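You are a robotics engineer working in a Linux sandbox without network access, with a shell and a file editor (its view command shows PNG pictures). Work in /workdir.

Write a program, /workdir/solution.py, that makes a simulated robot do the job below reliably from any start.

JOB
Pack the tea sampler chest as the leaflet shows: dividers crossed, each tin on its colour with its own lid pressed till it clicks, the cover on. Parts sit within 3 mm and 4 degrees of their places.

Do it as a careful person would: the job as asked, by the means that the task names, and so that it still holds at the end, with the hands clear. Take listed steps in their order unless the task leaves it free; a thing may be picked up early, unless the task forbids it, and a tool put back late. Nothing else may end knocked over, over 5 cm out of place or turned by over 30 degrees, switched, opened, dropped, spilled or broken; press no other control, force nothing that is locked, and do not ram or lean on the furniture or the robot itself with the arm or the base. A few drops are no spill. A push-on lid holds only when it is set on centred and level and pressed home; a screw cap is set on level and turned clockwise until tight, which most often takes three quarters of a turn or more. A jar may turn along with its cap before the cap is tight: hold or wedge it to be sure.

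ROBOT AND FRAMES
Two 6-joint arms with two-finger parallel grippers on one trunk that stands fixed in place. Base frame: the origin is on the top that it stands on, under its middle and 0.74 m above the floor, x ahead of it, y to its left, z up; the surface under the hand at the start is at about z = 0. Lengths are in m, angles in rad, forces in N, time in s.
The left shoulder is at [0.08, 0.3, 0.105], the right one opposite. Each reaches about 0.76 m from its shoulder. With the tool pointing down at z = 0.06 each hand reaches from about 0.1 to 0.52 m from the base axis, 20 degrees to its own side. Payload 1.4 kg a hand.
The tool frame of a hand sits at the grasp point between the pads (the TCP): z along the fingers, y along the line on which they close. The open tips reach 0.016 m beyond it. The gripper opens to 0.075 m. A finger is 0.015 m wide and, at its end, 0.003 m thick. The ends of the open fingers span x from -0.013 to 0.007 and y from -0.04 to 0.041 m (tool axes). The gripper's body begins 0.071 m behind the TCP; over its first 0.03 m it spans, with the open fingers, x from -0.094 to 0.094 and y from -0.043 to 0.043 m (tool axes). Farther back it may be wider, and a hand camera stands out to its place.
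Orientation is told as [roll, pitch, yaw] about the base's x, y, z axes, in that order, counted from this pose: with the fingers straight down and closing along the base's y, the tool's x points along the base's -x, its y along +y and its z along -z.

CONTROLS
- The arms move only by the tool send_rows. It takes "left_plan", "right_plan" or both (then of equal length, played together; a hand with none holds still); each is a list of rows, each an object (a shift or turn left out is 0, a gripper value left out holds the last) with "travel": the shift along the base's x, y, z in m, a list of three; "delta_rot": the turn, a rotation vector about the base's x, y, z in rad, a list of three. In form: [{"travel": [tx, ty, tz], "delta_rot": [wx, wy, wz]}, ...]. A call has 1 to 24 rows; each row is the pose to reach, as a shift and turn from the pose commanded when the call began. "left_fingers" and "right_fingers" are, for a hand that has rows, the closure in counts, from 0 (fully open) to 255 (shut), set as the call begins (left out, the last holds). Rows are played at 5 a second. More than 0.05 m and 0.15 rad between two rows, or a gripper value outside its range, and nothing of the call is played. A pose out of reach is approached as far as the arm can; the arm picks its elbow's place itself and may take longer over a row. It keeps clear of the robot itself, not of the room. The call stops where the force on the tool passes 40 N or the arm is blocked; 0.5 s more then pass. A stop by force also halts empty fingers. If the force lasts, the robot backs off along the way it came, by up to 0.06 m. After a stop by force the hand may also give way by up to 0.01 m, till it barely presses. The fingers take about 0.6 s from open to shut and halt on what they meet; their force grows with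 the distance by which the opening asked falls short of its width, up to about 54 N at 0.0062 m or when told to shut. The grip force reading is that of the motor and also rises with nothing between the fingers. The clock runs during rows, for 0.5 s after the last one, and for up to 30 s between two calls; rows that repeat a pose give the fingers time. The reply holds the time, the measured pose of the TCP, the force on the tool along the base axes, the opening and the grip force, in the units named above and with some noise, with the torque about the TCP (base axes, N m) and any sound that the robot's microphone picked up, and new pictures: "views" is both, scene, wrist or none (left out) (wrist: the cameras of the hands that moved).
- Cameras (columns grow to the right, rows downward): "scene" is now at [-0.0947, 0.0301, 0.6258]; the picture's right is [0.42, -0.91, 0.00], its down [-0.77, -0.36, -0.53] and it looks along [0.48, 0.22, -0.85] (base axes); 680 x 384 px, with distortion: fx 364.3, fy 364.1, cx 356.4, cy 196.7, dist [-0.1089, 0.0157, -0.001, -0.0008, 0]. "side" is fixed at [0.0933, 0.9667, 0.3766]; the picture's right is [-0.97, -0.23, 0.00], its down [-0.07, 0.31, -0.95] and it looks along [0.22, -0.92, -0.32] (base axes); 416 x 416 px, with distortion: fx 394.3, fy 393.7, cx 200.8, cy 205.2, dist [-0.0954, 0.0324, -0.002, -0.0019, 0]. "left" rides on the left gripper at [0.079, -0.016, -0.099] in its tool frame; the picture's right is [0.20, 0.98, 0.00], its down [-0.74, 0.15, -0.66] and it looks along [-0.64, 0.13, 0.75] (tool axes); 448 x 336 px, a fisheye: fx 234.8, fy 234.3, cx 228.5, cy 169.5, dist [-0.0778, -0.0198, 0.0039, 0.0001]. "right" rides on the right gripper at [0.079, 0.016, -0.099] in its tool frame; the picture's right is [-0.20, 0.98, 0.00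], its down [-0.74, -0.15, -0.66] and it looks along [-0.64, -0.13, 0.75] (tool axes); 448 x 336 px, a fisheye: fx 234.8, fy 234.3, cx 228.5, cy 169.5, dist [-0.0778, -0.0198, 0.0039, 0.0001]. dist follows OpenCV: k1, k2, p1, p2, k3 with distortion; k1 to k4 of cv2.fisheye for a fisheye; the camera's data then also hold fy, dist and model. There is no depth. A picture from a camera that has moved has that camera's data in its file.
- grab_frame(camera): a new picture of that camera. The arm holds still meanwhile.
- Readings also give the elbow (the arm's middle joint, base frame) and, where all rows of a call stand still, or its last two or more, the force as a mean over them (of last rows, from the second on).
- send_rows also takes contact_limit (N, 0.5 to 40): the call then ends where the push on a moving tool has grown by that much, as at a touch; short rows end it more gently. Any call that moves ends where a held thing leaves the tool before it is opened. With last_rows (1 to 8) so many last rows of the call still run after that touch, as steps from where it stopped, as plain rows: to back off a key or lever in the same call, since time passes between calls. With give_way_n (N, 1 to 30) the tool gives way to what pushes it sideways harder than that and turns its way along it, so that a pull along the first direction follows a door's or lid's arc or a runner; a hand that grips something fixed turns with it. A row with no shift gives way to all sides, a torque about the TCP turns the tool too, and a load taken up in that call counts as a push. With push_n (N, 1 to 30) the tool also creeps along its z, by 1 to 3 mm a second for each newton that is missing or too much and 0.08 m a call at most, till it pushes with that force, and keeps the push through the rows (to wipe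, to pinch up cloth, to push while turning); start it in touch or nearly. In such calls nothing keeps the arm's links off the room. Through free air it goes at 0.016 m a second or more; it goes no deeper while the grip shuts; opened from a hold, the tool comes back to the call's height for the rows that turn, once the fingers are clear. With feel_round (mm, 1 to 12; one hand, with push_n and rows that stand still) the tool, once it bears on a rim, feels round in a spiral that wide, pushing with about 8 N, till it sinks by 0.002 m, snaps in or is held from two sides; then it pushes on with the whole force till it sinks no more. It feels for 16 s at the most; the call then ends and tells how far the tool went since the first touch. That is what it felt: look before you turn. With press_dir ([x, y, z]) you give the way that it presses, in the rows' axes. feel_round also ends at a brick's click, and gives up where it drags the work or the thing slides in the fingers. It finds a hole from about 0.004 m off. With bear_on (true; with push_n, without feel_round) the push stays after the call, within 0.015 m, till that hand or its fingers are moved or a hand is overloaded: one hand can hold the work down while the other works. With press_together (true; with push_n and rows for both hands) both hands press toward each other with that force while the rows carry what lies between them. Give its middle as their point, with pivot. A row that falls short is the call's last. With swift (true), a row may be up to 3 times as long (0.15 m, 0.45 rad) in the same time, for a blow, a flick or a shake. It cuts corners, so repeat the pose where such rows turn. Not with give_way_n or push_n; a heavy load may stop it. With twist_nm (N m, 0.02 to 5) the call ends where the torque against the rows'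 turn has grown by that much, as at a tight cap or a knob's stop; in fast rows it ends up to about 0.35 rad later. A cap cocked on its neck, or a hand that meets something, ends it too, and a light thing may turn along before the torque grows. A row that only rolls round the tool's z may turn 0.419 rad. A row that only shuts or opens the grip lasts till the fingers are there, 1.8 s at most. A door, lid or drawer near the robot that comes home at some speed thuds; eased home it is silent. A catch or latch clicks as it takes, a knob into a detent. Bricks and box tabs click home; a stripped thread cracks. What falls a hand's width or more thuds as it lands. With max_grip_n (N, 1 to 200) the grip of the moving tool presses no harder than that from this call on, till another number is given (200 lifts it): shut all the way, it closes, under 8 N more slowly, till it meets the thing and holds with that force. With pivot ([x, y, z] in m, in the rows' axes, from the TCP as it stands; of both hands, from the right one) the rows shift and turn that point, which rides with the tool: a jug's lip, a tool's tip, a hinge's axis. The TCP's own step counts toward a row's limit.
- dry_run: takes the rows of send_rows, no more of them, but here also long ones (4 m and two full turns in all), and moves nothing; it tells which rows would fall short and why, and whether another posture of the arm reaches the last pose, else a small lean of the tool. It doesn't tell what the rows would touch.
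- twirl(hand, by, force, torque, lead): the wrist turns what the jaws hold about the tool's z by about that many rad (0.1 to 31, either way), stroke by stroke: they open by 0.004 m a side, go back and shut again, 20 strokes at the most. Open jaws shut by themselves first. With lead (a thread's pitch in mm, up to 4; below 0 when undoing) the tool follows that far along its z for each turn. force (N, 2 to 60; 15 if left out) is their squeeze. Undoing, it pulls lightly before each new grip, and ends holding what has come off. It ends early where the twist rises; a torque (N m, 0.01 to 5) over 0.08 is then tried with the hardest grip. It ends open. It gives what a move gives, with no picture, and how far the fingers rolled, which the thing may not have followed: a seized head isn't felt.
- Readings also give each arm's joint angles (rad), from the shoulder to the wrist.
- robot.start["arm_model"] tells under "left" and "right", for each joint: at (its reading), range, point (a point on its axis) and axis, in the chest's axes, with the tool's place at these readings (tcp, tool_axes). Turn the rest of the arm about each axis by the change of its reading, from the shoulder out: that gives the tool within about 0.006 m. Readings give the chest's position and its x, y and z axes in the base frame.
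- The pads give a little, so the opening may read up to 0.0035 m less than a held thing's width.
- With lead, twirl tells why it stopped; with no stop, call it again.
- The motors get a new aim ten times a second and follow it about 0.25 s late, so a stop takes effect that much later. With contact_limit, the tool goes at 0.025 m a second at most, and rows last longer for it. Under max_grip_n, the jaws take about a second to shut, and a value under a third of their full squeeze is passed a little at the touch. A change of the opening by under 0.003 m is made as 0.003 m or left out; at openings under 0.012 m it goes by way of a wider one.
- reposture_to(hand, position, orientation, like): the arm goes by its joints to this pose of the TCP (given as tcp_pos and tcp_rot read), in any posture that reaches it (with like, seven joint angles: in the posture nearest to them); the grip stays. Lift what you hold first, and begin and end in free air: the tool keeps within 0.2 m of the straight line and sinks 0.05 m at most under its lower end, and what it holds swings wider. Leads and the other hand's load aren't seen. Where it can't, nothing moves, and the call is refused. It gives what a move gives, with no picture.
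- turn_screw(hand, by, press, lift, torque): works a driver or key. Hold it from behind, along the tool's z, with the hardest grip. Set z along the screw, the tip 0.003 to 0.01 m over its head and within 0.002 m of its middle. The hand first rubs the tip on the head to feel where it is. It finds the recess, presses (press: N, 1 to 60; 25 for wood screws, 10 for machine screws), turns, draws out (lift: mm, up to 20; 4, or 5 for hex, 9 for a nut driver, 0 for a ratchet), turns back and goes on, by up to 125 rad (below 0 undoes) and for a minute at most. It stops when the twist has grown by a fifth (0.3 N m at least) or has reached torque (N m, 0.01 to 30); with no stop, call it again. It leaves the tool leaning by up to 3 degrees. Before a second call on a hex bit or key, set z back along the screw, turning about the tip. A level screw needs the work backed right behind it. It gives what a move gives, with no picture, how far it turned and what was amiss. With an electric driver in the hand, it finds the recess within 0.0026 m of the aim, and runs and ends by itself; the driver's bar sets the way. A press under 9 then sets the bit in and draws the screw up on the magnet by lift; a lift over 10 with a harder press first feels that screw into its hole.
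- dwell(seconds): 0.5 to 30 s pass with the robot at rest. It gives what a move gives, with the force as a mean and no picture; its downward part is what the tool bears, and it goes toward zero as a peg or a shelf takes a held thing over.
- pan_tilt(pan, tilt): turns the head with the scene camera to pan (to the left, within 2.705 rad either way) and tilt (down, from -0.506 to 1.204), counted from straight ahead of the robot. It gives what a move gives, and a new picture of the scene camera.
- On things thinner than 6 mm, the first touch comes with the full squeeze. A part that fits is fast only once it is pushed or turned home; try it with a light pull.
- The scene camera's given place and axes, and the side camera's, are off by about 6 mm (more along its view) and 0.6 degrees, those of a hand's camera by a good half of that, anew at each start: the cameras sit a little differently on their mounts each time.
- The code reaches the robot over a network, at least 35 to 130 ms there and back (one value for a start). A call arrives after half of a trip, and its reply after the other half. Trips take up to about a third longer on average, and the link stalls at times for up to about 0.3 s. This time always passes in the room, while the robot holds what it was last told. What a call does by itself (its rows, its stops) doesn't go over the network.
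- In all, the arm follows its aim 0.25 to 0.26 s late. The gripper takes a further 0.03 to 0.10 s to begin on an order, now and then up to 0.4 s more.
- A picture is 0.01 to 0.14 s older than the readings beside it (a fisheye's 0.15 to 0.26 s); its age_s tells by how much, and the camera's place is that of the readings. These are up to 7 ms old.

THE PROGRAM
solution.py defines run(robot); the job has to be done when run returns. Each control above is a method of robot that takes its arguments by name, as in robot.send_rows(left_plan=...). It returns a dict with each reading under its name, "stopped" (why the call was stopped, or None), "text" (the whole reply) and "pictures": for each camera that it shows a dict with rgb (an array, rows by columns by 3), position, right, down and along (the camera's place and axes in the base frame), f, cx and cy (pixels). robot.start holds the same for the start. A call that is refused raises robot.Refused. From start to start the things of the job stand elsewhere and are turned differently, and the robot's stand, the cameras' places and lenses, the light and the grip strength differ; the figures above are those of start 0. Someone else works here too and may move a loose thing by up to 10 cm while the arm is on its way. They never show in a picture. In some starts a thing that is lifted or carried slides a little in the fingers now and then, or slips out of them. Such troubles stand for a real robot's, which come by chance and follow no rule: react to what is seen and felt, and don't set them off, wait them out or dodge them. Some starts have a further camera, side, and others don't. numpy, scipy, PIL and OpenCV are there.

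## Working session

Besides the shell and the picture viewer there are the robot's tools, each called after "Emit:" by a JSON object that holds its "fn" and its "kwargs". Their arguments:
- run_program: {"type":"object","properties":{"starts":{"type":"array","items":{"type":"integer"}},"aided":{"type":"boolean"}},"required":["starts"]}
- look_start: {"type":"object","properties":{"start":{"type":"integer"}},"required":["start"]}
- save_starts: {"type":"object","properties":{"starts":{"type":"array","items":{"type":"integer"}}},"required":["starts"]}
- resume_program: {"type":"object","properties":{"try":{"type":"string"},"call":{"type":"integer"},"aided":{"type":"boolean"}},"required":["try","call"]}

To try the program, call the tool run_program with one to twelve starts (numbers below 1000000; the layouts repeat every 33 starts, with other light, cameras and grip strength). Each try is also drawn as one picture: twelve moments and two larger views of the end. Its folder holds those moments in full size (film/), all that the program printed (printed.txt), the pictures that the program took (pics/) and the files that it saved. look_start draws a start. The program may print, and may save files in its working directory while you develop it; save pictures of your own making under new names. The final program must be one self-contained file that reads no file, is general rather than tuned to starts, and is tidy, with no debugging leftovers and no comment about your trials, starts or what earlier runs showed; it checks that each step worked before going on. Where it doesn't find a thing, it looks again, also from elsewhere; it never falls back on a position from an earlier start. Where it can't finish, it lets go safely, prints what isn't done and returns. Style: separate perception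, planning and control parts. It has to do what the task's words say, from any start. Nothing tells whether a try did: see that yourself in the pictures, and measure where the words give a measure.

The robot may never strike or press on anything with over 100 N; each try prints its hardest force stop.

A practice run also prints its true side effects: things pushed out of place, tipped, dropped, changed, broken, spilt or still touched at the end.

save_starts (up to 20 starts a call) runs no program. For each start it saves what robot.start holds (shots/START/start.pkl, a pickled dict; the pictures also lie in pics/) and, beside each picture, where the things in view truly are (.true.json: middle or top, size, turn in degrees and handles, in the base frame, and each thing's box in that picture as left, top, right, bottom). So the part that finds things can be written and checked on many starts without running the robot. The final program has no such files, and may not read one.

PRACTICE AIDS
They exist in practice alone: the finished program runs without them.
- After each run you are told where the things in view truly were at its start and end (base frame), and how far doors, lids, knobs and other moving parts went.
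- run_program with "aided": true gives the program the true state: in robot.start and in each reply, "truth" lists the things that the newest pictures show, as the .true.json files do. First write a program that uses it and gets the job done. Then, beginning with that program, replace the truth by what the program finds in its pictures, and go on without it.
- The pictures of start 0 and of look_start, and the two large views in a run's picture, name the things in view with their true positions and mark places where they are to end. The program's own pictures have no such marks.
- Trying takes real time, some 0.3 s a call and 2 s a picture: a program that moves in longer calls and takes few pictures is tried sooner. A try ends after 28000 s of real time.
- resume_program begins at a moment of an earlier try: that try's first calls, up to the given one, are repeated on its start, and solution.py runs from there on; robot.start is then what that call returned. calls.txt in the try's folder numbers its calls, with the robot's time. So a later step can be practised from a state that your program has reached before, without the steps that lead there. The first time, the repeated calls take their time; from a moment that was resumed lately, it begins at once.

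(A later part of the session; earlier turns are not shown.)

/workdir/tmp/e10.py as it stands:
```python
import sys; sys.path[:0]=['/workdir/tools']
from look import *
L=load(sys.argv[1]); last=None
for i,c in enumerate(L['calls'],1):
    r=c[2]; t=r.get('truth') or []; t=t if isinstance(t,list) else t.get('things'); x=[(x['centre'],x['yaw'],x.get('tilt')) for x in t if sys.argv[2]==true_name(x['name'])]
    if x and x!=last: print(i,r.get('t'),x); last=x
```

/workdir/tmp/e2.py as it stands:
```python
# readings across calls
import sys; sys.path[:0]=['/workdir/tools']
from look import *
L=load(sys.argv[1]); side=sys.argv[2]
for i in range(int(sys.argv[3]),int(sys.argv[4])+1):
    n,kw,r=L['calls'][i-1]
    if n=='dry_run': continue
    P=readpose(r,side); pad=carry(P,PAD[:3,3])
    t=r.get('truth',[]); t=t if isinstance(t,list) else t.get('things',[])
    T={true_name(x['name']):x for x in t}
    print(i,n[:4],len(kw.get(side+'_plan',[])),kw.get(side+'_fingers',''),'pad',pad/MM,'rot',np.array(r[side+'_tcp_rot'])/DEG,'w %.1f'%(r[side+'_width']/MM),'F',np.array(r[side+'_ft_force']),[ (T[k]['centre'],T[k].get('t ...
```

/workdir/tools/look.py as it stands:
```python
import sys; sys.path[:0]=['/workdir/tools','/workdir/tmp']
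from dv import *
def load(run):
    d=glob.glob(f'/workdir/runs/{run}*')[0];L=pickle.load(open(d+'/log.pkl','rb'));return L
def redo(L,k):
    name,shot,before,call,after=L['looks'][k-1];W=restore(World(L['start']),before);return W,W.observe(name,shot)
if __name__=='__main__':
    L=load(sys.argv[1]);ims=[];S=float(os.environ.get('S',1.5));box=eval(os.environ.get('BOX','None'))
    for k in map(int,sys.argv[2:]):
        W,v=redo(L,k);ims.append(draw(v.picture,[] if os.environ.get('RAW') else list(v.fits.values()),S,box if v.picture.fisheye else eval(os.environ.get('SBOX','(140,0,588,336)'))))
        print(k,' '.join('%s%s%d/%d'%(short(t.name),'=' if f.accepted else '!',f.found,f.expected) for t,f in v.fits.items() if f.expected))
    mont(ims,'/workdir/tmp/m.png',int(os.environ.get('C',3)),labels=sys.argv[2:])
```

Emit:
{"fn": "run_program", "kwargs": {"starts": [40,74,49,52,53,54,56,57,58,59,60,62], "aided": true}}

```text
start 40: the program ran to its end; ended at 525 s after 390 calls; force stops 0; side effects: none; picture: runs/027_start40/film.png
truly, at the start (base frame, m): sampler chest middle [0.328, 0.217, 0.021], turned -6.0 degrees; dark divider middle [0.159, 0.408, 0.025], turned -104.0 degrees; pale divider middle [0.209, 0.395, 0.025], turned -104.0 degrees; red tea tin middle [0.538, -0.073, 0.029], turned -53.0 degrees; yellow tea tin middle [0.136, 0.217, 0.029], turned 36.0 degrees; green tea tin middle [0.384, -0.165, 0.029], turned 143.0 degrees; blue tea tin middle [0.273, -0.235, 0.029], turned 41.0 degrees; chest cover middle [0.339, 0.422, 0.035], turned -79.0 degrees; red tin lid middle [0.123, 0.084, 0.008], turned -123.0 degrees; yellow tin lid middle [0.126, -0.038, 0.008], turned 150.0 degrees; green tin lid middle [0.254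, -0.091, 0.008], turned -89.0 degrees; blue tin lid middle [0.41, 0.006, 0.008], turned 63.0 degrees; leaflet middle [0.562, 0.283, 0.133], turned -87.0 degrees; divider block middle [0.184, 0.401, 0.01], turned -104.0 degrees
truly, at the end (base frame, m): sampler chest middle [0.328, 0.217, 0.021], turned -6.0 degrees; dark divider middle [0.328, 0.217, 0.025], turned 174.0 degrees; pale divider middle [0.328, 0.217, 0.025], turned 84.0 degrees; red tea tin middle [0.3, 0.25, 0.037], turned -60.0 degrees; yellow tea tin middle [0.365, 0.244, 0.037], turned 44.0 degrees; green tea tin middle [0.292, 0.19, 0.037], turned -164.0 degrees; blue tea tin middle [0.357, 0.183, 0.037], turned 79.0 degrees; chest cover middle [0.329, 0.218, 0.065], turned 174.0 degrees; red tin lid middle [0.3, 0.25, 0.063], turned -10.0 degrees; yellow tin lid middle [0.365, 0.244, 0.063], turned -97.0 degrees; green tin lid middle [0.292, 0.19, 0.063], turned -80.0 degrees; blue tin lid middle [0.357, 0.183, 0.063], turned 56.0 degrees; divider block middle [0.182, 0.401, 0.01], turned -104.0 degrees
tins off r 1.7 y 1.2 g 0.3 b 0.4
calls 389 looks 131 cpu 48 t 525.0

start 74: the program ran to its end; ended at 582 s after 415 calls; force stops 0; side effects: none; picture: runs/027_start74/film.png
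truly, at the start (base frame, m): sampler chest middle [0.317, 0.211, 0.021], turned -89.0 degrees; dark divider middle [0.229, 0.446, 0.025], turned -91.0 degrees; pale divider middle [0.281, 0.445, 0.025], turned -91.0 degrees; red tea tin middle [0.048, -0.102, 0.029], turned -59.0 degrees; yellow tea tin middle [0.236, 0.031, 0.029], turned -7.0 degrees; green tea tin middle [0.154, 0.315, 0.029], turned 64.0 degrees; blue tea tin middle [0.34, -0.273, 0.029], turned -21.0 degrees; chest cover middle [0.401, 0.44, 0.035], turned 100.0 degrees; red tin lid middle [0.445, -0.153, 0.008], turned 119.0 degrees; yellow tin lid middle [0.259, -0.086, 0.008], turned -106.0 degrees; green tin lid middle [0.346, 0.012, 0.008], turned 175.0 degrees; blue tin lid middle [0.458, 0.258, 0.008], turned 102.0 degrees; divider block middle [0.255, 0.445, 0.01], turned -91.0 degrees; leaflet middle [0.627, 0.248, 0.133], turned -89.0 degrees
truly, at the end (base frame, m): sampler chest middle [0.317, 0.211, 0.021], turned -88.0 degrees; dark divider middle [0.316, 0.212, 0.025], turned 92.0 degrees; pale divider middle [0.317, 0.211, 0.025], turned -178.0 degrees; red tea tin middle [0.346, 0.245, 0.037], turned -42.0 degrees; yellow tea tin middle [0.349, 0.179, 0.037], turned -21.0 degrees; green tea tin middle [0.285, 0.243, 0.037], turned 21.0 degrees; blue tea tin middle [0.286, 0.177, 0.037], turned 25.0 degrees; chest cover middle [0.316, 0.212, 0.065], turned 92.0 degrees; red tin lid middle [0.346, 0.245, 0.063], turned 137.0 degrees; yellow tin lid middle [0.349, 0.179, 0.063], turned -89.0 degrees; green tin lid middle [0.285, 0.243, 0.063], turned -109.0 degrees; blue tin lid middle [0.286, 0.177, 0.063], turned 89.0 degrees; divider block middle [0.251, 0.445, 0.01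], turned -90.0 degrees
tins off r 0.6 y 0.4 g 0.4 b 1.4
calls 414 looks 139 cpu 60 t 581.4

start 49: the program ran to its end; ended at 601 s after 482 calls; force stops 0; side effects: none; picture: runs/027_start49/film.png
truly, at the start (base frame, m): sampler chest middle [0.293, -0.011, 0.021], turned -173.0 degrees; dark divider middle [0.147, 0.216, 0.025], turned -94.0 degrees; pale divider middle [0.198, 0.213, 0.025], turned -94.0 degrees; red tea tin middle [0.344, -0.394, 0.029], turned 76.0 degrees; yellow tea tin middle [0.119, -0.064, 0.029], turned -118.0 degrees; green tea tin middle [0.105, 0.03, 0.029], turned 114.0 degrees; blue tea tin middle [0.549, -0.284, 0.029], turned -130.0 degrees; chest cover middle [0.355, 0.203, 0.035], turned 98.0 degrees; red tin lid middle [0.24, -0.47, 0.008], turned -55.0 degrees; yellow tin lid middle [0.345, -0.261, 0.008], turned -156.0 degrees; green tin lid middle [0.218, -0.238, 0.008], turned -42.0 degrees; blue tin lid middle [0.319, -0.151, 0.008], turned 126.0 degrees; divider block middle [0.172, 0.214, 0.01], turned -94.0 degrees; leaflet middle [0.579, -0.008, 0.133], turned -96.0 degrees
truly, at the end (base frame, m): sampler chest middle [0.293, -0.011, 0.021], turned -173.0 degrees; dark divider middle [0.292, -0.011, 0.025], turned -173.0 degrees; pale divider middle [0.293, -0.012, 0.025], turned -83.0 degrees; red tea tin middle [0.329, -0.038, 0.037], turned 113.0 degrees; yellow tea tin middle [0.265, -0.047, 0.037], turned -171.0 degrees; green tea tin middle [0.322, 0.024, 0.037], turned 76.0 degrees; blue tea tin middle [0.257, 0.014, 0.037], turned -108.0 degrees; chest cover middle [0.355, 0.203, 0.035], turned 98.0 degrees; red tin lid middle [0.329, -0.038, 0.063], turned 41.0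 degrees; yellow tin lid middle [0.265, -0.047, 0.063], turned -118.0 degrees; green tin lid middle [0.218, -0.238, 0.008], turned -42.0 degrees; blue tin lid middle [0.319, -0.151, 0.008], turned 126.0 degrees; divider block middle [0.174, 0.214, 0.01], turned -94.0 degrees
The yellow lid: it did not click.
The yellow lid: stopped in row 2 (left hand): the arm was blocked (hand on something outside); the commanded pose is now the measured one.
The yellow lid: stopped in row 2 (left hand): the arm was blocked (hand on something outside); the commanded pose is now the measured one.
The yellow lid: it did not click.
The yellow lid: it did not click.
The yellow lid: stopped in row 2 (left hand): the arm was blocked (hand on something outside); the commanded pose is now the measured one.
The yellow lid: stopped in row 1 (left hand): the arm was blocked (hand on something outside); the commanded pose is now the measured one.
The yellow lid: it did not click.
The yellow lid: it did not click.
Not done: the yellow lid.
Not done: the green lid.
Not done: the blue lid.
Not done: the cover.
tins off r 0.5 y 1.7 g 281.3 b 177.8
calls 481 looks 105 cpu 44 t 600.6

start 52: the program ran to its end; ended at 567 s after 414 calls; force stops 0; side effects: none; picture: runs/027_start52/film.png
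truly, at the start (base frame, m): sampler chest middle [0.331, 0.071, 0.021], turned 15.0 degrees; dark divider middle [0.204, 0.236, 0.025], turned -58.0 degrees; pale divider middle [0.249, 0.263, 0.025], turned -58.0 degrees; red tea tin middle [0.097, -0.077, 0.029], turned -125.0 degrees; yellow tea tin middle [0.436, -0.087, 0.029], turned 65.0 degrees; green tea tin middle [0.549, -0.2, 0.029], turned 15.0 degrees; blue tea tin middle [0.148, 0.015, 0.029], turned 139.0 degrees; chest cover middle [0.416, 0.281, 0.035], turned 88.0 degrees; red tin lid middle [0.301, -0.17, 0.008], turned -154.0 degrees; yellow tin lid middle [0.195, -0.088, 0.008], turned -108.0 degrees; green tin lid middle [0.16, -0.184, 0.008], turned -46.0 degrees; blue tin lid middle [0.231, -0.284, 0.008], turned 79.0 degrees; divider block middle [0.227, 0.249, 0.01], turned -58.0 degrees; leaflet middle [0.637, 0.07, 0.133], turned -98.0 degrees
truly, at the end (base frame, m): sampler chest middle [0.331, 0.071, 0.021], turned 15.0 degrees; dark divider middle [0.332, 0.071, 0.025], turned 15.0 degrees; pale divider middle [0.331, 0.072, 0.025], turned -75.0 degrees; red tea tin middle [0.292, 0.093, 0.037], turned -95.0 degrees; yellow tea tin middle [0.355, 0.11, 0.037], turned 95.0 degrees; green tea tin middle [0.308, 0.033, 0.037], turned 57.0 degrees; blue tea tin middle [0.37, 0.051, 0.037], turned -176.0 degrees; chest cover middle [0.33, 0.071, 0.065], turned 15.0 degrees; red tin lid middle [0.292, 0.093, 0.063], turned -128.0 degrees; yellow tin lid middle [0.355, 0.11, 0.063], turned -108.0 degrees; green tin lid middle [0.308, 0.033, 0.063], turned -2.0 degrees; blue tin lid middle [0.37, 0.051, 0.063], turned 168.0 degrees; divider block middle [0.225, 0.249, 0.01], turned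 -58.0 degrees
tins off r 1.0 y 0.9 g 0.7 b 1.4
calls 413 looks 131 cpu 52 t 567.1

start 53: the program ran to its end; ended at 145 s after 75 calls; force stops 0; side effects: none; picture: runs/027_start53/film.png
truly, at the start (base frame, m): sampler chest middle [0.517, -0.004, 0.021], turned -156.0 degrees; dark divider middle [0.722, 0.171, 0.025], turned -175.0 degrees; pale divider middle [0.726, 0.119, 0.025], turned -175.0 degrees; red tea tin middle [0.116, -0.032, 0.029], turned 168.0 degrees; yellow tea tin middle [0.273, -0.276, 0.029], turned -27.0 degrees; green tea tin middle [0.317, 0.031, 0.029], turned 164.0 degrees; blue tea tin middle [0.354, 0.281, 0.029], turned -76.0 degrees; chest cover middle [0.768, -0.101, 0.035], turned -158.0 degrees; red tin lid middle [0.345, -0.058, 0.008], turned 16.0 degrees; yellow tin lid middle [0.216, -0.035, 0.008], turned -33.0 degrees; green tin lid middle [0.289, -0.171, 0.008], turned -51.0 degrees; blue tin lid middle [0.224, 0.086, 0.008], turned -2.0 degrees; leaflet middle [0.588, -0.346, 0.133], turned 179.0 degrees; divider block middle [0.724, 0.145, 0.01], turned -175.0 degrees
truly, at the end (base frame, m): sampler chest middle [0.517, -0.004, 0.021], turned -156.0 degrees; dark divider middle [0.518, -0.004, 0.025], turned -156.0 degrees; pale divider middle [0.726, 0.119, 0.025], turned -175.0 degrees; red tea tin middle [0.116, -0.032, 0.029], turned 168.0 degrees; yellow tea tin middle [0.273, -0.276, 0.029], turned -27.0 degrees; green tea tin middle [0.317, 0.031, 0.029], turned 164.0 degrees; blue tea tin middle [0.354, 0.281, 0.029], turned -76.0 degrees; chest cover middle [0.768, -0.101, 0.035], turned -158.0 degrees; red tin lid middle [0.345, -0.058, 0.008], turned 16.0 degrees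; yellow tin lid middle [0.216, -0.035, 0.008], turned -33.0 degrees; green tin lid middle [0.289, -0.171, 0.008], turned -51.0 degrees; blue tin lid middle [0.224, 0.086, 0.008], turned -2.0 degrees; leaflet middle [0.588, -0.346, 0.133], turned 179.0 degrees
The pale divider: no arm can move it.
The pale divider: no arm can move it.
The pale divider: no arm can move it.
The pale divider: no arm can move it.
The pale divider: no arm can move it.
The pale divider: no arm can move it.
The pale divider: no arm can move it.
The pale divider: no arm can move it.
The pale divider: no arm can move it.
The pale divider: no arm can move it.
Not done: the pale divider.
Not done: the red tin.
Not done: the yellow tin.
Not done: the green tin.
Not done: the blue tin.
Not done: the red lid.
Not done: the yellow lid.
Not done: the green lid.
Not done: the blue lid.
Not done: the cover.
tins off r 218.0 y 283.8 g 322.0 b 261.6
calls 74 looks 20 cpu 20 t 145.1

start 54: the program ran to its end; ended at 554 s after 395 calls; force stops 0; side effects: none; picture: runs/027_start54/film.png
truly, at the start (base frame, m): sampler chest middle [0.31, 0.115, 0.021], turned -81.0 degrees; dark divider middle [0.208, 0.3, 0.025], turned -78.0 degrees; pale divider middle [0.259, 0.311, 0.025], turned -78.0 degrees; red tea tin middle [0.133, 0.183, 0.029], turned 52.0 degrees; yellow tea tin middle [0.277, -0.16, 0.029], turned -151.0 degrees; green tea tin middle [0.41, -0.104, 0.029], turned 154.0 degrees; blue tea tin middle [0.601, -0.146, 0.029], turned -70.0 degrees; chest cover middle [0.406, 0.338, 0.035], turned -74.0 degrees; red tin lid middle [0.442, 0.02, 0.008], turned 169.0 degrees; yellow tin lid middle [0.478, -0.194, 0.008], turned 101.0 degrees; green tin lid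 middle [0.171, -0.052, 0.008], turned 127.0 degrees; blue tin lid middle [0.377, -0.31, 0.008], turned 103.0 degrees; divider block middle [0.233, 0.305, 0.01], turned -78.0 degrees; leaflet middle [0.62, 0.133, 0.133], turned -88.0 degrees
truly, at the end (base frame, m): sampler chest middle [0.31, 0.115, 0.021], turned -81.0 degrees; dark divider middle [0.31, 0.116, 0.025], turned -82.0 degrees; pale divider middle [0.31, 0.115, 0.025], turned 9.0 degrees; red tea tin middle [0.335, 0.152, 0.037], turned 60.0 degrees; yellow tea tin middle [0.345, 0.086, 0.037], turned -97.0 degrees; green tea tin middle [0.274, 0.142, 0.037], turned 163.0 degrees; blue tea tin middle [0.284, 0.078, 0.037], turned -47.0 degrees; chest cover middle [0.31, 0.115, 0.065], turned -82.0 degrees; red tin lid middle [0.335, 0.152, 0.063], turned 150.0 degrees; yellow tin lid middle [0.345, 0.086, 0.063], turned 140.0 degrees; green tin lid middle [0.274, 0.142, 0.063], turned 91.0 degrees; blue tin lid middle [0.284, 0.078, 0.063], turned 156.0 degrees; divider block middle [0.231, 0.305, 0.01], turned -77.0 degrees
tins off r 0.3 y 1.5 g 0.7 b 0.8
calls 394 looks 131 cpu 51 t 553.8

start 56: the program ran to its end; ended at 536 s after 392 calls; force stops 0; side effects: none; picture: runs/027_start56/film.png
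truly, at the start (base frame, m): sampler chest middle [0.24, 0.158, 0.021], turned 89.0 degrees; dark divider middle [0.202, 0.357, 0.025], turned -92.0 degrees; pale divider middle [0.254, 0.355, 0.025], turned -92.0 degrees; red tea tin middle [0.411, 0.156, 0.029], turned 109.0 degrees; yellow tea tin middle [0.402, -0.088, 0.029], turned 177.0 degrees; green tea tin middle [0.526, -0.148, 0.029], turned -82.0 degrees; blue tea tin middle [0.214, -0.131, 0.029], turned -148.0 degrees; chest cover middle [0.407, 0.382, 0.035], turned 99.0 degrees; red tin lid middle [0.432, -0.004, 0.008], turned -115.0 degrees; yellow tin lid middle [0.31, -0.013, 0.008], turned -23.0 degrees; green tin lid middle [0.21, -0.261, 0.008], turned 64.0 degrees; blue tin lid middle [0.426, -0.175, 0.008], turned -145.0 degrees; divider block middle [0.228, 0.356, 0.01], turned -92.0 degrees; leaflet middle [0.64, 0.166, 0.133], turned -99.0 degrees
truly, at the end (base frame, m): sampler chest middle [0.24, 0.158, 0.021], turned 89.0 degrees; dark divider middle [0.24, 0.158, 0.025], turned 89.0 degrees; pale divider middle [0.24, 0.158, 0.025], turned 179.0 degrees; red tea tin middle [0.208, 0.126, 0.037], turned 62.0 degrees; yellow tea tin middle [0.209, 0.191, 0.037], turned -139.0 degrees; green tea tin middle [0.27, 0.124, 0.037], turned -83.0 degrees; blue tea tin middle [0.271, 0.191, 0.037], turned -118.0 degrees; chest cover middle [0.239, 0.158, 0.065], turned 89.0 degrees; red tin lid middle [0.208, 0.126, 0.063], turned -116.0 degrees; yellow tin lid middle [0.209, 0.191, 0.063], turned -10.0 degrees; green tin lid middle [0.27, 0.124, 0.063], turned 108.0 degrees; blue tin lid middle [0.271, 0.191, 0.063], turned -116.0 degrees; divider block middle [0.224, 0.356, 0.01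], turned -92.0 degrees
tins off r 0.7 y 0.9 g 0.7 b 0.9
calls 391 looks 129 cpu 44 t 535.6

start 57: the program ran to its end; ended at 549 s after 408 calls; force stops 0; side effects: none; picture: runs/027_start57/film.png
truly, at the start (base frame, m): sampler chest middle [0.361, 0.358, 0.021], turned 173.0 degrees; dark divider middle [0.122, 0.424, 0.025], turned -86.0 degrees; pale divider middle [0.174, 0.427, 0.025], turned -86.0 degrees; red tea tin middle [0.302, 0.21, 0.029], turned -146.0 degrees; yellow tea tin middle [0.182, 0.263, 0.029], turned -76.0 degrees; green tea tin middle [0.14, 0.112, 0.029], turned -13.0 degrees; blue tea tin middle [0.431, 0.102, 0.029], turned -98.0 degrees; chest cover middle [0.387, 0.541, 0.035], turned -95.0 degrees; red tin lid middle [0.466, 0.201, 0.008], turned -95.0 degrees; yellow tin lid middle [0.383, -0.039, 0.008], turned 26.0 degrees; green tin lid middle [0.099, 0.019, 0.008], turned -103.0 degrees; blue tin lid middle [0.302, 0.119, 0.008], turned -88.0 degrees; leaflet middle [0.611, 0.403, 0.133], turned -89.0 degrees; divider block middle [0.148, 0.426, 0.01], turned -86.0 degrees
truly, at the end (base frame, m): sampler chest middle [0.361, 0.358, 0.021], turned 173.0 degrees; dark divider middle [0.361, 0.358, 0.025], turned 173.0 degrees; pale divider middle [0.36, 0.358, 0.025], turned -97.0 degrees; red tea tin middle [0.39, 0.324, 0.037], turned -123.0 degrees; yellow tea tin middle [0.324, 0.331, 0.037], turned -83.0 degrees; green tea tin middle [0.397, 0.385, 0.037], turned 115.0 degrees; blue tea tin middle [0.332, 0.393, 0.037], turned -30.0 degrees; chest cover middle [0.36, 0.358, 0.065], turned 174.0 degrees; red tin lid middle [0.39, 0.324, 0.063], turned -42.0 degrees; yellow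 tin lid middle [0.324, 0.331, 0.063], turned 109.0 degrees; green tin lid middle [0.397, 0.385, 0.063], turned 101.0 degrees; blue tin lid middle [0.332, 0.393, 0.063], turned -19.0 degrees; divider block middle [0.146, 0.424, 0.01], turned -86.0 degrees
tins off r 0.6 y 0.9 g 0.5 b 0.5
calls 407 looks 137 cpu 51 t 549.2

start 58: the program ran to its end; ended at 632 s after 449 calls; force stops 0; side effects: none; picture: runs/027_start58/film.png
truly, at the start (base frame, m): sampler chest middle [0.303, -0.05, 0.021], turned -87.0 degrees; dark divider middle [0.119, 0.116, 0.025], turned -114.0 degrees; pale divider middle [0.166, 0.094, 0.025], turned -114.0 degrees; red tea tin middle [0.283, -0.218, 0.029], turned 54.0 degrees; yellow tea tin middle [0.381, -0.23, 0.029], turned 145.0 degrees; green tea tin middle [0.306, -0.408, 0.029], turned 107.0 degrees; blue tea tin middle [0.418, -0.357, 0.029], turned -26.0 degrees; chest cover middle [0.385, 0.202, 0.035], turned -101.0 degrees; red tin lid middle [0.455, -0.063, 0.008], turned -96.0 degrees; yellow tin lid middle [0.14, -0.422, 0.008], turned -3.0 degrees; green tin lid middle [0.134, -0.124, 0.008], turned 135.0 degrees; blue tin lid middle [0.174, -0.279, 0.008], turned 35.0 degrees; leaflet middle [0.617, -0.09, 0.133], turned -94.0 degrees; divider block middle [0.143, 0.105, 0.01], turned -114.0 degrees
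truly, at the end (base frame, m): sampler chest middle [0.303, -0.05, 0.021], turned -87.0 degrees; dark divider middle [0.303, -0.05, 0.025], turned -87.0 degrees; pale divider middle [0.303, -0.051, 0.025], turned -177.0 degrees; red tea tin middle [0.332, -0.016, 0.037], turned 102.0 degrees; yellow tea tin middle [0.336, -0.082, 0.037], turned -153.0 degrees; green tea tin middle [0.271, -0.02, 0.037], turned 155.0 degrees; blue tea tin middle [0.274, -0.084, 0.037], turned 38.0 degrees; chest cover middle [0.304, -0.051, 0.065], turned -88.0 degrees; red tin lid middle [0.332, -0.016, 0.063], turned -93.0 degrees; yellow tin lid middle [0.336, -0.082, 0.063], turned 45.0 degrees; green tin lid middle [0.271, -0.02, 0.063], turned 123.0 degrees; blue tin lid middle [0.274, -0.084, 0.063], turned -156.0 degrees; divider block middle [0.144, 0.105, 0.01], turned -114.0 degrees
tins off r 0.3 y 1.1 g 1.2 b 0.3
calls 448 looks 145 cpu 55 t 632.3

start 59: the program ran to its end; ended at 544 s after 423 calls; force stops 0; side effects: none; picture: runs/027_start59/film.png
truly, at the start (base frame, m): sampler chest middle [0.312, -0.134, 0.021], turned -92.0 degrees; dark divider middle [0.177, 0.089, 0.025], turned -105.0 degrees; pale divider middle [0.227, 0.076, 0.025], turned -105.0 degrees; red tea tin middle [0.254, -0.474, 0.029], turned -137.0 degrees; yellow tea tin middle [0.346, -0.375, 0.029], turned -117.0 degrees; green tea tin middle [0.474, -0.133, 0.029], turned -179.0 degrees; blue tea tin middle [0.159, -0.247, 0.029], turned 102.0 degrees; chest cover middle [0.416, 0.074, 0.035], turned -100.0 degrees; red tin lid middle [0.161, -0.082, 0.008], turned -86.0 degrees; yellow tin lid middle [0.127, -0.551, 0.008], turned 82.0 degrees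; green tin lid middle [0.483, -0.398, 0.008], turned -110.0 degrees; blue tin lid middle [0.068, -0.466, 0.008], turned -152.0 degrees; leaflet middle [0.635, -0.12, 0.133], turned -87.0 degrees; divider block middle [0.202, 0.083, 0.01], turned -105.0 degrees
truly, at the end (base frame, m): sampler chest middle [0.312, -0.134, 0.021], turned -92.0 degrees; dark divider middle [0.312, -0.134, 0.025], turned -92.0 degrees; pale divider middle [0.312, -0.134, 0.025], turned 178.0 degrees; red tea tin middle [0.344, -0.103, 0.037], turned -79.0 degrees; yellow tea tin middle [0.343, -0.168, 0.037], turned -29.0 degrees; green tea tin middle [0.282, -0.101, 0.037], turned 180.0 degrees; blue tea tin middle [0.28, -0.166, 0.037], turned 71.0 degrees; chest cover middle [0.313, -0.133, 0.065], turned -92.0 degrees; red tin lid middle [0.344, -0.103, 0.063], turned -102.0 degrees; yellow tin lid middle [0.343, -0.168, 0.063], turned -161.0 degrees; green tin lid middle [0.282, -0.101, 0.063], turned -66.0 degrees; blue tin lid middle [0.28, -0.166, 0.063], turned 10.0 degrees; divider block middle [0.201, 0.083, 0.01], turned -105.0 degrees
tins off r 0.7 y 1.4 g 0.9 b 0.4
calls 422 looks 132 cpu 47 t 544.0

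start 60: the program ran to its end; ended at 582 s after 420 calls; force stops 0; side effects: none; picture: runs/027_start60/film.png
truly, at the start (base frame, m): sampler chest middle [0.226, 0.155, 0.021], turned -179.0 degrees; dark divider middle [0.181, 0.319, 0.025], turned -62.0 degrees; pale divider middle [0.227, 0.344, 0.025], turned -62.0 degrees; red tea tin middle [0.269, -0.068, 0.029], turned 71.0 degrees; yellow tea tin middle [0.155, -0.038, 0.029], turned 59.0 degrees; green tea tin middle [0.411, 0.097, 0.029], turned 179.0 degrees; blue tea tin middle [0.225, -0.15, 0.029], turned 179.0 degrees; chest cover middle [0.388, 0.333, 0.035], turned -98.0 degrees; red tin lid middle [0.361, -0.104, 0.008], turned -99.0 degrees; yellow tin lid middle [0.329, -0.186, 0.008], turned 95.0 degrees; green tin lid middle [0.47, -0.22, 0.008], turned -178.0 degrees; blue tin lid middle [0.264, -0.273, 0.008], turned -89.0 degrees; divider block middle [0.204, 0.332, 0.01], turned -62.0 degrees; leaflet middle [0.612, 0.049, 0.133], turned -82.0 degrees
truly, at the end (base frame, m): sampler chest middle [0.226, 0.155, 0.021], turned -179.0 degrees; dark divider middle [0.227, 0.154, 0.025], turned 1.0 degrees; pale divider middle [0.226, 0.155, 0.025], turned -89.0 degrees; red tea tin middle [0.26, 0.125, 0.037], turned 58.0 degrees; yellow tea tin middle [0.195, 0.123, 0.037], turned 120.0 degrees; green tea tin middle [0.257, 0.185, 0.037], turned 138.0 degrees; blue tea tin middle [0.193, 0.185, 0.037], turned -167.0 degrees; chest cover middle [0.226, 0.155, 0.065], turned -179.0 degrees; red tin lid middle [0.26, 0.125, 0.063], turned -83.0 degrees; yellow tin lid middle [0.195, 0.123, 0.063], turned 126.0 degrees; green tin lid middle [0.257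, 0.185, 0.063], turned -146.0 degrees; blue tin lid middle [0.193, 0.185, 0.063], turned -12.0 degrees; divider block middle [0.2, 0.33, 0.01], turned -62.0 degrees
The blue tin: the left arm cannot get down to it.
The blue lid: the right arm cannot get down to it.
tins off r 0.7 y 1.4 g 1.8 b 0.3
calls 419 looks 143 cpu 55 t 581.7

start 62: the program ran to its end; ended at 580 s after 436 calls; force stops 0; side effects: none; picture: runs/027_start62/film.png
truly, at the start (base frame, m): sampler chest middle [0.383, 0.04, 0.021], turned 82.0 degrees; dark divider middle [0.162, 0.177, 0.025], turned -72.0 degrees; pale divider middle [0.212, 0.193, 0.025], turned -72.0 degrees; red tea tin middle [0.25, -0.405, 0.029], turned 52.0 degrees; yellow tea tin middle [0.233, 0.034, 0.029], turned 131.0 degrees; green tea tin middle [0.432, -0.136, 0.029], turned 175.0 degrees; blue tea tin middle [0.131, 0.039, 0.029], turned 73.0 degrees; chest cover middle [0.392, 0.285, 0.035], turned -70.0 degrees; red tin lid middle [0.349, -0.234, 0.008], turned 64.0 degrees; yellow tin lid middle [0.085, -0.139, 0.008], turned 156.0 degrees; green tin lid middle [0.445, -0.332, 0.008], turned 175.0 degrees; blue tin lid middle [0.327, -0.141, 0.008], turned 180.0 degrees; divider block middle [0.187, 0.185, 0.01], turned -72.0 degrees; leaflet middle [0.648, 0.074, 0.133], turned -84.0 degrees
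truly, at the end (base frame, m): sampler chest middle [0.383, 0.04, 0.021], turned 82.0 degrees; dark divider middle [0.383, 0.04, 0.025], turned -98.0 degrees; pale divider middle [0.383, 0.041, 0.025], turned 172.0 degrees; red tea tin middle [0.347, 0.011, 0.037], turned 120.0 degrees; yellow tea tin middle [0.356, 0.077, 0.037], turned 138.0 degrees; green tea tin middle [0.408, 0.004, 0.037], turned 153.0 degrees; blue tea tin middle [0.417, 0.07, 0.037], turned 127.0 degrees; chest cover middle [0.382, 0.041, 0.065], turned -98.0 degrees; red tin lid middle [0.347, 0.011, 0.063], turned 86.0 degrees; yellow tin lid middle [0.356, 0.077, 0.063], turned -152.0 degrees; green tin lid middle [0.408, 0.004, 0.063], turned -148.0 degrees; blue tin lid middle [0.417, 0.07, 0.063], turned -172.0 degrees
The cover: stopped in row 8 (left hand): the held thing left the tool; the commanded pose is now the measured one.
The cover: stopped in row 5 (left hand): the held thing left the tool; the commanded pose is now the measured one.
tins off r 1.3 y 1.1 g 1.1 b 2.1
calls 435 looks 148 cpu 57 t 579.9
```

```bash
cd /workdir && grep -v ' home \|lower' runs/027_start49/notes.txt | sed -n '/red lid left\|red lid right/,$p' | grep -v 'look' | cut -c1-180 | head -120
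```

```text
[191/69] red lid right 20 0.5 seat [0.  0.  6.5] 0 0
[200/73]   grip miss [-1.3  0.4 -0.7 -0.1  0.1  0. ]
[203/74]       truth rl [-2.2  0.4  0.5] yaw 0 tilt 0/0
[206/76]       truth rl [ 0.4 -0.1 -0.1] yaw 0 tilt 0/1
[209/77]       truth rl [ 0.5 -0.3 -0.3] yaw 0 tilt 0/0
[212/78]       truth rl [ 0.5 -0.4 -0.6] yaw 0 tilt 0/0
[212/78]   aim [ 0.7  0.1 13.4] [ 0.8  0.1 13.3 -0.  -0.1 -0.3]
[214/78]   down [ 1.2  0.5  0.1 -0.1  0.  -0.3]
[218/79]   left [-0.  -0.   1.1 -0.1  0.1  0. ] False
[225/80]   push 8 [-0.3, -0.1, 7.2] [-0.4  0.2 15.8]
[227/80]   push 12 [0.4, 1.5, 11.3] [-0.6  0.2 14.9]
[229/80]   push 16 [0.5, -0.3, 16.7] [-1.1  0.6 13.8]
[231/80]       TEXT heard: snap
[234/81]   pressed True [-0.6 -0.9  0. ] [-0.  -0.  47.7]
[234/81] yellow lid right 20 1.0 seat [0.  0.  6.5] 0 0
[242/85]   grip miss [-0.1 -0.7 -1.4  0.  -0.2  0.2]
[245/86]       truth yl [-0.6 -0.9  0.4] yaw 0 tilt 0/0
[248/88]       truth yl [-0.1 -0.8 -0.1] yaw 0 tilt 0/1
[251/89]       truth yl [-0.   0.  -0.1] yaw 0 tilt 0/0
[253/90]       truth yl [-0.5  0.1 -0.1] yaw 0 tilt 0/0
[253/90]   aim [-0.1 -0.6 13.9] [ 0.1 -0.8 13.8 -0.1  0.1 -0.2]
[255/90]   down [ 0.6 -0.2  0.6  0.1 -0.  -0.2]
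[259/91]   left [-0.  -0.   1.5 -0.   0.1 -0. ] False
[266/92]   push 8 [1.1, 0.1, 9.1] [ 0.1 -0.2 15.1]
[268/92]   push 12 [0.6, -0.2, 12.6] [-0.3 -0.3 13.9]
[270/92]   push 16 [0.8, 0.9, 18.2] [ 0.2 -0.5 13.5]
[272/92]   push 20 [0.1, 0.4, 23.0] [-0.6 -0.7 12.7]
[274/92]   push 24 [1.2, 0.2, 26.7] [-2.  -0.8 10.2]
[276/92]   push 28 [0.6, -0.2, 30.7] [-2.6 -1.   7.9]
[281/93]   pressed False [-0.3 -0.4  0. ] [ 0.   0.  49.3]
[281/93] SETBACK The yellow lid it did not click
[292/94]   push 8 [0.3, -0.2, 5.6] [-0.4 -0.7 14.1]
[294/94]   push 12 [0.1, -0.1, 11.9] [-0.7 -0.7 13.2]
[296/94]   push 16 [0.0, 0.4, 16.0] [-1.1 -0.5 12.3]
[298/94]   push 20 [0.4, 0.4, 23.1] [-1.1 -0.1 11.7]
[300/94]   push 24 [-0.4, 1.7, 23.9] [-0.9  1.4 10. ]
[302/94]   push 28 [0.1, -0.5, 28.6] [-0.8  2.1  5.5]
[304/94]   push 32 [-0.4, 1.0, 33.0] [-1.1  2.3  4.6]
[306/94]       TEXT stops so far: 1 | stopped in row 2 (left hand): the arm was blocked (hand on something outside); the commanded pose is now the measured one
[306/94] SETBACK The yellow lid stopped in row 2 (left hand): the arm was blocked (hand on something outside); the commanded pose is now the measured one
[307/94]       TEXT stops so far: 1
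[308/94]       TEXT stops so far: 1
[310/94]       TEXT stops so far: 1
[311/94]       TEXT stops so far: 1
[312/95]       TEXT stops so far: 1
[313/95]       TEXT stops so far: 1
[314/95]       TEXT stops so far: 1
[315/95]       TEXT stops so far: 1
[316/95]       TEXT stops so far: 1
[318/95]       TEXT stops so far: 1
[318/95]   push 8 [-0.4, 0.1, 8.0] [-0.2 -0.2 14.1]
[320/95]       TEXT stops so far: 1
[320/95]   push 12 [0.2, 0.5, 14.2] [ 0.1  0.1 13.1]
[322/95]       TEXT stops so far: 1
[322/95]   push 16 [-1.0, 0.3, 18.1] [ 0.2  0.6 12.2]
[324/95]       TEXT stops so far: 1
[324/95]   push 20 [-0.3, 1.0, 22.8] [ 0.2  0.8 11.5]
[326/95]       TEXT stops so far: 1
[326/95]   push 24 [-0.4, 1.5, 25.5] [0.3 3.2 6.1]
[328/95]       TEXT stops so far: 1
[328/95]   push 28 [-1.3, 1.0, 31.3] [0.1 3.2 4.8]
[330/95]       TEXT stops so far: 2 | stopped in row 2 (left hand): the arm was blocked (hand on something outside); the commanded pose is now the measured one
[330/95] SETBACK The yellow lid stopped in row 2 (left hand): the arm was blocked (hand on something outside); the commanded pose is now the measured one
[331/95]       TEXT stops so far: 2
[333/95]       TEXT stops so far: 2
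[334/95]       TEXT stops so far: 2
[336/95]       TEXT stops so far: 2
[337/95]       TEXT stops so far: 2
[338/96]       TEXT stops so far: 2
[339/96]       TEXT stops so far: 2
[340/96]       TEXT stops so far: 2
[341/96]       TEXT stops so far: 2
[343/96]       TEXT stops so far: 2
[343/96]   push 8 [-0.1, 0.7, 6.2] [ 0.1 -2.8 15.8]
[345/96]       TEXT stops so far: 2
[345/96]   push 12 [-0.5, -0.4, 10.6] [-0.4 -3.1 15.3]
[347/96]       TEXT stops so far: 2
[347/96]   push 16 [-0.8, -0.1, 14.8] [-0.7 -3.1 14.9]
[349/96]       TEXT stops so far: 2
[349/96]   push 20 [-0.5, 0.6, 20.6] [-1.3 -3.1 14.3]
[351/96]       TEXT stops so far: 2
[351/96]   push 24 [0.8, 0.8, 24.6] [-3.8 -4.  10.8]
[353/96]       TEXT stops so far: 2
[353/96]   push 28 [-0.3, 1.1, 27.5] [-4.4 -4.   9.3]
[355/96]       TEXT stops so far: 2
[356/96]       TEXT stops so far: 2
[357/96]       TEXT stops so far: 2
[358/96]       TEXT stops so far: 2
[358/97]   pressed False [ 0.1 -0.6  0. ] [-0.   0.  48.4]
[358/97] SETBACK The yellow lid it did not click
[360/97]       TEXT stops so far: 2
[361/97]       TEXT stops so far: 2
[362/98]       TEXT stops so far: 2
[363/98]       TEXT stops so far: 2
[364/98]       TEXT stops so far: 2
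[366/98]       TEXT stops so far: 2
[366/98]   push 8 [-0.4, 1.8, 8.2] [-0.9 -1.3 15.9]
[368/98]       TEXT stops so far: 2
[368/98]   push 12 [1.0, 1.0, 12.8] [-1.2 -2.  15.3]
[370/98]       TEXT stops so far: 2
[370/98]   push 16 [1.1, 1.0, 17.0] [-2.2 -2.4 14.6]
[372/98]       TEXT stops so far: 2
[372/98]   push 20 [-0.3, 1.2, 21.1] [-4.2 -3.2 13. ]
[374/98]       TEXT stops so far: 2
[374/98]   push 24 [-0.4, 1.4, 25.0] [-5.7 -3.7  9.4]
[376/98]       TEXT stops so far: 2
[376/98]   push 28 [-0.6, 0.7, 30.4] [-6.1 -3.8  8.9]
[378/98]       TEXT stops so far: 2
[379/98]       TEXT stops so far: 2
[380/98]       TEXT stops so far: 2
[381/98]       TEXT stops so far: 2
[381/99]   pressed False [-0.2 -1.4  0. ] [-0.  -0.  48.5]
[381/99] SETBACK The yellow lid it did not click
[383/99]       TEXT stops so far: 2
[385/99]       TEXT stops so far: 2
[386/99]       TEXT stops so far: 2
[387/99]       TEXT stops so far: 2
[388/100]       TEXT stops so far: 2
[389/100]       TEXT stops so far: 2
[390/100]       TEXT stops so far: 2
```

```bash
cd /workdir && python3 tmp/e10.py 027_start49 "yellow lid" | tail -22; python3 tmp/e10.py 027_start49 "yellow tin" | tail -8; python3 tmp/e2.py 027_start49 right 255 281 "yellow lid" | cut -c1-200; grep 'pressed\|heard' runs/027_start49/notes.txt
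```

```text
355 471.4 [([0.263, -0.046, 0.062], -118.0, 1)]
356 473.1 [([0.265, -0.045, 0.062], -118.0, 0)]
357 474.5 [([0.265, -0.045, 0.063], -118.0, 0)]
364 482.5 [([0.265, -0.045, 0.062], -118.0, 0)]
366 483.9 [([0.265, -0.046, 0.062], -118.0, 0)]
370 486.1 [([0.264, -0.046, 0.062], -118.0, 0)]
379 492.3 [([0.265, -0.046, 0.062], -118.0, 0)]
380 493.8 [([0.265, -0.046, 0.063], -118.0, 0)]
390 512.6 [([0.265, -0.046, 0.062], -118.0, 0)]
394 515.1 [([0.264, -0.046, 0.062], -118.0, 0)]
404 521.1 [([0.265, -0.046, 0.062], -118.0, 0)]
405 522.1 [([0.265, -0.046, 0.063], -118.0, 0)]
412 529.3 [([0.264, -0.046, 0.062], -118.0, 0)]
426 537.9 [([0.264, -0.046, 0.063], -118.0, 0)]
440 563.0 [([0.264, -0.046, 0.062], -118.0, 0)]
455 572.6 [([0.265, -0.046, 0.062], -118.0, 0)]
456 574.0 [([0.265, -0.046, 0.063], -118.0, 0)]
464 583.3 [([0.265, -0.046, 0.062], -118.0, 0)]
470 587.3 [([0.264, -0.046, 0.062], -118.0, 0)]
472 588.6 [([0.264, -0.047, 0.062], -118.0, 0)]
477 594.1 [([0.265, -0.047, 0.062], -118.0, 0)]
478 595.6 [([0.265, -0.047, 0.063], -118.0, 0)]
379 492.3 [([0.265, -0.046, 0.037], -171.0, 0)]
396 516.2 [([0.264, -0.046, 0.037], -171.0, 0)]
404 521.1 [([0.265, -0.046, 0.037], -171.0, 0)]
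412 529.3 [([0.264, -0.046, 0.037], -171.0, 0)]
455 572.6 [([0.265, -0.046, 0.037], -171.0, 0)]
470 587.3 [([0.264, -0.046, 0.037], -171.0, 0)]
472 588.6 [([0.264, -0.047, 0.037], -171.0, 0)]
477 594.1 [([0.265, -0.047, 0.037], -171.0, 0)]
255 send 3  pad [270.47 -50.05  60.97] rot [ -1.6  -17.76  51.28] w 53.7 F [-1.4  0.3  4.6] [([0.265, -0.045, 0.064], 0)]
256 send 1  pad [270.57 -50.05  60.97] rot [ -1.6  -17.76  51.28] w 53.7 F [-0.9  0.9  4.1] [([0.265, -0.045, 0.064], 0)]
257 send 3 31 pad [269.01 -51.53  58.35] rot [ -1.6  -17.3   51.28] w 65.7 F [0.2 0.8 0.8] [([0.264, -0.045, 0.064], 0)]
258 send 5  pad [269.37 -52.47  92.14] rot [ -1.6  -17.07  51.28] w 65.7 F [ 0.9 -0.1 -1.6] [([0.264, -0.045, 0.064], 0)]
259 send 1  pad [269.37 -52.47  92.14] rot [ -1.6  -17.07  51.28] w 65.7 F [-0.4  1.6 -1.3] [([0.264, -0.045, 0.064], 0)]
261 send 4 255 pad [267.36 -51.53 100.63] rot [-2.01 -8.02 50.71] w 0.0 F [-1.4 -0.2 -0.2] [([0.264, -0.045, 0.064], 0)]
262 send 1  pad [268.55 -51.25  99.93] rot [-2.01 -7.96 50.59] w 0.0 F [-0.8 -1.1 -0.5] [([0.264, -0.045, 0.064], 0)]
263 send 4  pad [269.85 -51.81  80.53] rot [-1.89 -8.08 50.19] w 0.0 F [-0.1 -0.5  0.6] [([0.264, -0.045, 0.064], 0)]
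264 send 5  pad [269.36 -50.93  75.53] rot [-2.01 -8.02 50.71] w 0.0 F [-0.5  0.2  1.6] [([0.264, -0.045, 0.064], 0)]
266 send 2  pad [268.73 -51.17  74.82] rot [-2.01 -7.79 50.76] w 0.0 F [1.1 0.1 9.1] [([0.264, -0.045, 0.063], 0)]
268 send 2  pad [268.5  -51.51  73.62] rot [-2.01 -7.62 50.71] w 0.0 F [ 0.6 -0.2 12.6] [([0.264, -0.045, 0.063], 2)]
270 send 2  pad [269.14 -51.5   73.23] rot [-2.12 -7.73 50.71] w 0.0 F [ 0.8  0.9 18.2] [([0.265, -0.045, 0.062], 0)]
272 send 2  pad [268.61 -52.14  72.42] rot [-2.12 -7.51 50.71] w 0.0 F [ 0.1  0.4 23. ] [([0.265, -0.045, 0.062], 0)]
274 send 2  pad [267.34 -52.84  70.02] rot [-2.18 -6.99 50.82] w 0.0 F [ 1.2  0.2 26.7] [([0.265, -0.045, 0.062], 0)]
276 send 2  pad [266.98 -53.24  67.82] rot [-2.23 -6.47 50.76] w 0.0 F [ 0.6 -0.2 30.7] [([0.265, -0.045, 0.062], 0)]
278 send 2  pad [267.25 -53.53  67.42] rot [-2.12 -6.42 50.71] w 0.0 F [-0.8 -1.1 35.9] [([0.265, -0.045, 0.062], 0)]
279 send 5  pad [269.76 -51.37  74.33] rot [-2.12 -7.91 50.59] w 0.0 F [-0.5 -1.7  3.6] [([0.265, -0.045, 0.062], 0)]
280 send 4  pad [270.15 -51.65  98.63] rot [-2.01 -7.96 50.48] w 0.0 F [-0.6  0.4 -0.5] [([0.265, -0.045, 0.063], 0)]
281 send 1  pad [270.15 -51.55  98.73] rot [-2.01 -7.96 50.48] w 0.0 F [ 0.  -0.6 -0.6] [([0.265, -0.045, 0.063], 0)]
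[231/80]       TEXT heard: snap
[234/81]   pressed True [-0.6 -0.9  0. ] [-0.  -0.  47.7]
[281/93]   pressed False [-0.3 -0.4  0. ] [ 0.   0.  49.3]
[358/97]   pressed False [ 0.1 -0.6  0. ] [-0.   0.  48.4]
[381/99]   pressed False [-0.2 -1.4  0. ] [-0.  -0.  48.5]
[457/103]   pressed False [ 0.2 -1.   0. ] [-0.   0.  48.2]
[479/105]   pressed False [-0.1 -2.2  0. ] [-0.   0.  48.1]
```

```bash
cd /workdir && for d in runs/02[3-7]_*; do echo -n "$(basename $d): "; awk '/ push /{f=$0} /heard: snap/{ if (f!="") {match(f,/push [0-9]+ \[[^]]*\]/); s=substr(f,RSTART,RLENGTH); n=split(s,a,/[ ,\]]+/); printf "%s(%s) ", a[2], a[5]} else printf "early "; f=""} /pressed/{f=""} /did not click/{printf "FAIL "}' $d/notes.txt; echo; done
```

```text
023_start33: 16(16.8) 16(16.5) 12(12.7) 12(10.2) 
023_start41: 
023_start42: 16(17.4) 16(16.2) 16(17.2) 8(7.0) 
023_start43: 16(15.4) 16(18.3) 12(11.5) 16(16.6) 
023_start44: 
023_start47: 12(11.6) 12(10.5) 8(8.3) 12(12.4) 
023_start50: 16(17.0) 8(9.6) 12(12.6) 12(12.6) 
023_start51: 12(11.1) 16(17.0) 20(21.4) 16(16.8) 
023_start55: FAIL 12(12.8) 12(13.1) 12(11.9) 16(15.8) 
023_start61: 16(15.4) 16(16.9) 16(16.8) 12(11.8) 
023_start64: 8(9.8) 8(9.1) 12(14.2) 12(12.4) 
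023_start65: 16(17.4) 12(11.5) 12(11.3) 8(4.8) 
024_start8: 
025_start34: 20(22.0) 16(15.6) 20(21.8) 16(18.0) 
025_start35: 12(11.5) 16(16.6) 16(17.5) 12(13.8) 
025_start36: 8(7.3) 16(17.8) 16(16.7) 12(11.5) 
025_start37: 12(13.2) 8(9.1) 16(15.7) 12(13.7) 
025_start38: 16(15.5) 16(18.0) 16(19.0) 12(13.5) 
025_start39: 20(19.7) 20(21.3) 12(13.5) 8(8.2) 
025_start40: 
025_start45: 12(11.5) 12(11.4) 16(15.7) 16(17.1) 
025_start46: 
025_start48: 12(12.4) 12(12.4) 12(15.1) 12(11.5) 
025_start74: 
025_start77: 12(13.1) 12(12.2) 20(20.2) 16(16.1) 
026_start40: 
026_start44: 12(11.9) 16(17.2) 12(11.9) 12(11.8) 
026_start46: 16(16.6) 16(17.0) 12(12.0) 12(11.5) 
026_start74: 
027_start40: 16(17.0) 8(9.2) 16(16.5) 12(13.0) 
027_start49: 16(16.7) FAIL FAIL FAIL FAIL FAIL 
027_start52: 12(12.4) 12(12.1) 16(15.9) 8(7.0) 
027_start53: 
027_start54: 12(12.2) 16(16.4) 12(13.7) 12(11.6) 
027_start56: 8(6.6) 12(12.7) 16(16.7) 16(15.0) 
027_start57: 12(11.7) 12(12.6) 12(12.7) 16(15.8) 
027_start58: 12(10.6) 12(11.0) 16(16.4) 12(10.6) 
027_start59: 12(10.6) 12(12.7) 16(15.8) 20(20.7) 
027_start60: 12(13.0) 16(16.9) 12(12.1) 12(12.5) 
027_start62: 16(17.3) 16(16.9) 16(15.3) 16(13.8) 
027_start74: 16(15.5) 8(5.7) 20(19.9) 12(11.5) awk: fatal: cannot open file `runs/024_start8/notes.txt' for reading: No such file or directory
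```

```bash
cd /workdir && cat > tmp/e11.py <<'E'
import sys; sys.path[:0]=['/workdir/tools']
from look import *
import collections
cnt=collections.Counter()
for d in sorted(glob.glob('/workdir/runs/02[3-7]_*/log.pkl')):
    L=pickle.load(open(d,'rb'))
    for i,(n,kw,r) in enumerate(L['calls'],1):
        if 'heard' in r['text'] or r.get('heard'):
            cnt[n,str(r.get('heard'))]+=1
            if n!='send_rows' or r.get('heard')!='snap': print(d[14:25],i,n,r.get('heard'))
print(cnt)
L=load('027_start49'); print(L['calls'][268][2]['text']); print(L['calls'][269][2]['text'])
E
python3 tmp/e11.py; grep -n 'push\|pressed\|SETB' runs/023_start55/notes.txt | head -30
```

```text
025_start40 173 send_rows thud
026_start74 157 send_rows thud
Counter({('send_rows', 'snap'): 125, ('send_rows', 'thud'): 2})
every row is in reach
t: 386.3
left_tcp_pos: [0.1391, 0.5839, 0.2089]
left_tcp_rot: [-0.042, -0.51, 1.352]
left_ft_force: [-0.1, 0.5, -0.6]
left_torque: [0.02, -0.03, 0.0]
left_width: 0.065
left_grasp_force: 0.1
left_joint angles: [-1.318, -0.173, 0.0, 1.682, 1.121, 1.546, 0.03]
left_elbow: [0.0541, 0.276, 0.3652]
right_tcp_pos: [0.2686, -0.0514, 0.0863]
right_tcp_rot: [-0.037, -0.135, 0.885]
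right_ft_force: [0.8, 0.9, 18.2]
right_torque: [-0.04, 0.06, -0.01]
right_width: 0.0
right_grasp_force: 35.7
right_joint angles: [0.89, 0.251, 0.0, 1.681, 1.075, 1.607, 0.007]
right_elbow: [0.114, -0.2328, 0.3609]
right joints allow a turn about the tool's z of: [2.094, -2.094]
chest position: [-0.0001, 0.0, 0.1048]
chest axes: [[1.0, 0.0, 0.0002], [0.0, 1.0, 0.0], [-0.0002, 0.0, 1.0]]
head pan, tilt: [0.099, 0.981]
251:[230/80]   pressed False [-0.5 -1.4  0. ] [ 0.   0.  48.7]
252:[230/80] SETBACK The red lid it did not click
258:[241/81]   push 8 [0.4, 2.2, 7.5] [ 1.  -0.8 16. ]
259:[243/81]   push 12 [0.0, 0.5, 12.8] [-0.4 -1.3 14.5]
263:[248/82]   pressed True [-0.8 -3.3  0. ] [-0.   0.  48.5]
382:[355/116]   push 8 [0.3, 0.1, 6.3] [ 0.5  0.2 16.8]
383:[357/116]   push 12 [0.1, 0.5, 13.1] [ 0.4  0.4 16.3]
387:[362/117]   pressed True [-1.5 -0.5  0. ] [ 0.   0.  48.4]
389:[362/117] SETBACK The green lid the left arm has no free way
448:[417/133]   push 8 [0.6, 2.2, 10.8] [-0.1 -0.7 15.5]
449:[419/133]   push 12 [0.2, 0.6, 11.9] [-0.5 -0.9 14.5]
453:[424/134]   pressed True [-0.2 -0.1  0. ] [-0.  -0.  48.7]
488:[462/145]   push 8 [-0.1, -0.9, 6.3] [ 0.1 -0.7 15.9]
489:[464/145]   push 12 [0.5, -0.9, 11.6] [-0.2 -0.2 15.3]
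490:[466/145]   push 16 [-0.7, -0.4, 15.8] [-0.5  0.2 14.9]
494:[471/146]   pressed True [-0.4  1.6  0. ] [-0.  -0.  48.2]
```

```bash
cd /workdir && sed -n 262,272p runs/027_start49/calls.txt | cut -c1-200; cat > tmp/r1.py <<'E'
def run(robot):
    def show(tag, r):
        t = r.get('truth'); t = t if isinstance(t, list) else (t or {}).get('things', [])
        print(tag, r.get('t'), r.get('heard'), r.get('right_ft_force'), [(x['name'], x['centre'], x.get('tilt'), {k: v for k, v in x.items() if k not in ('name','centre','tilt','size','yaw','box')}) for x in t if x['name'] in ('yellow tin lid', 'red tin lid')])
    show('start', robot.start)
    for i in range(3): show('dwell', robot.dwell(seconds=1))
    for i in range(4): show('push', robot.send_rows(right_plan=[{'travel': [0, 0, -0.005]}] * 2))
    show('up', robot.send_rows(right_plan=[{'travel': [0, 0, 0.03]}, {'travel': [0, 0, 0.06]}, {'travel': [0, 0, 0.06]}], views='wrist'))
E
cp tmp/r1.py solution.py
```

```text
262 379.5 s send_rows
263 381.2 s send_rows
264 382.9 s send_rows
265 383.0 s dry_run
266 384.0 s send_rows
267 384.1 s dry_run
268 385.1 s send_rows
269 385.3 s dry_run
270 386.3 s send_rows
271 386.4 s dry_run
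272 387.4 s send_rows
```

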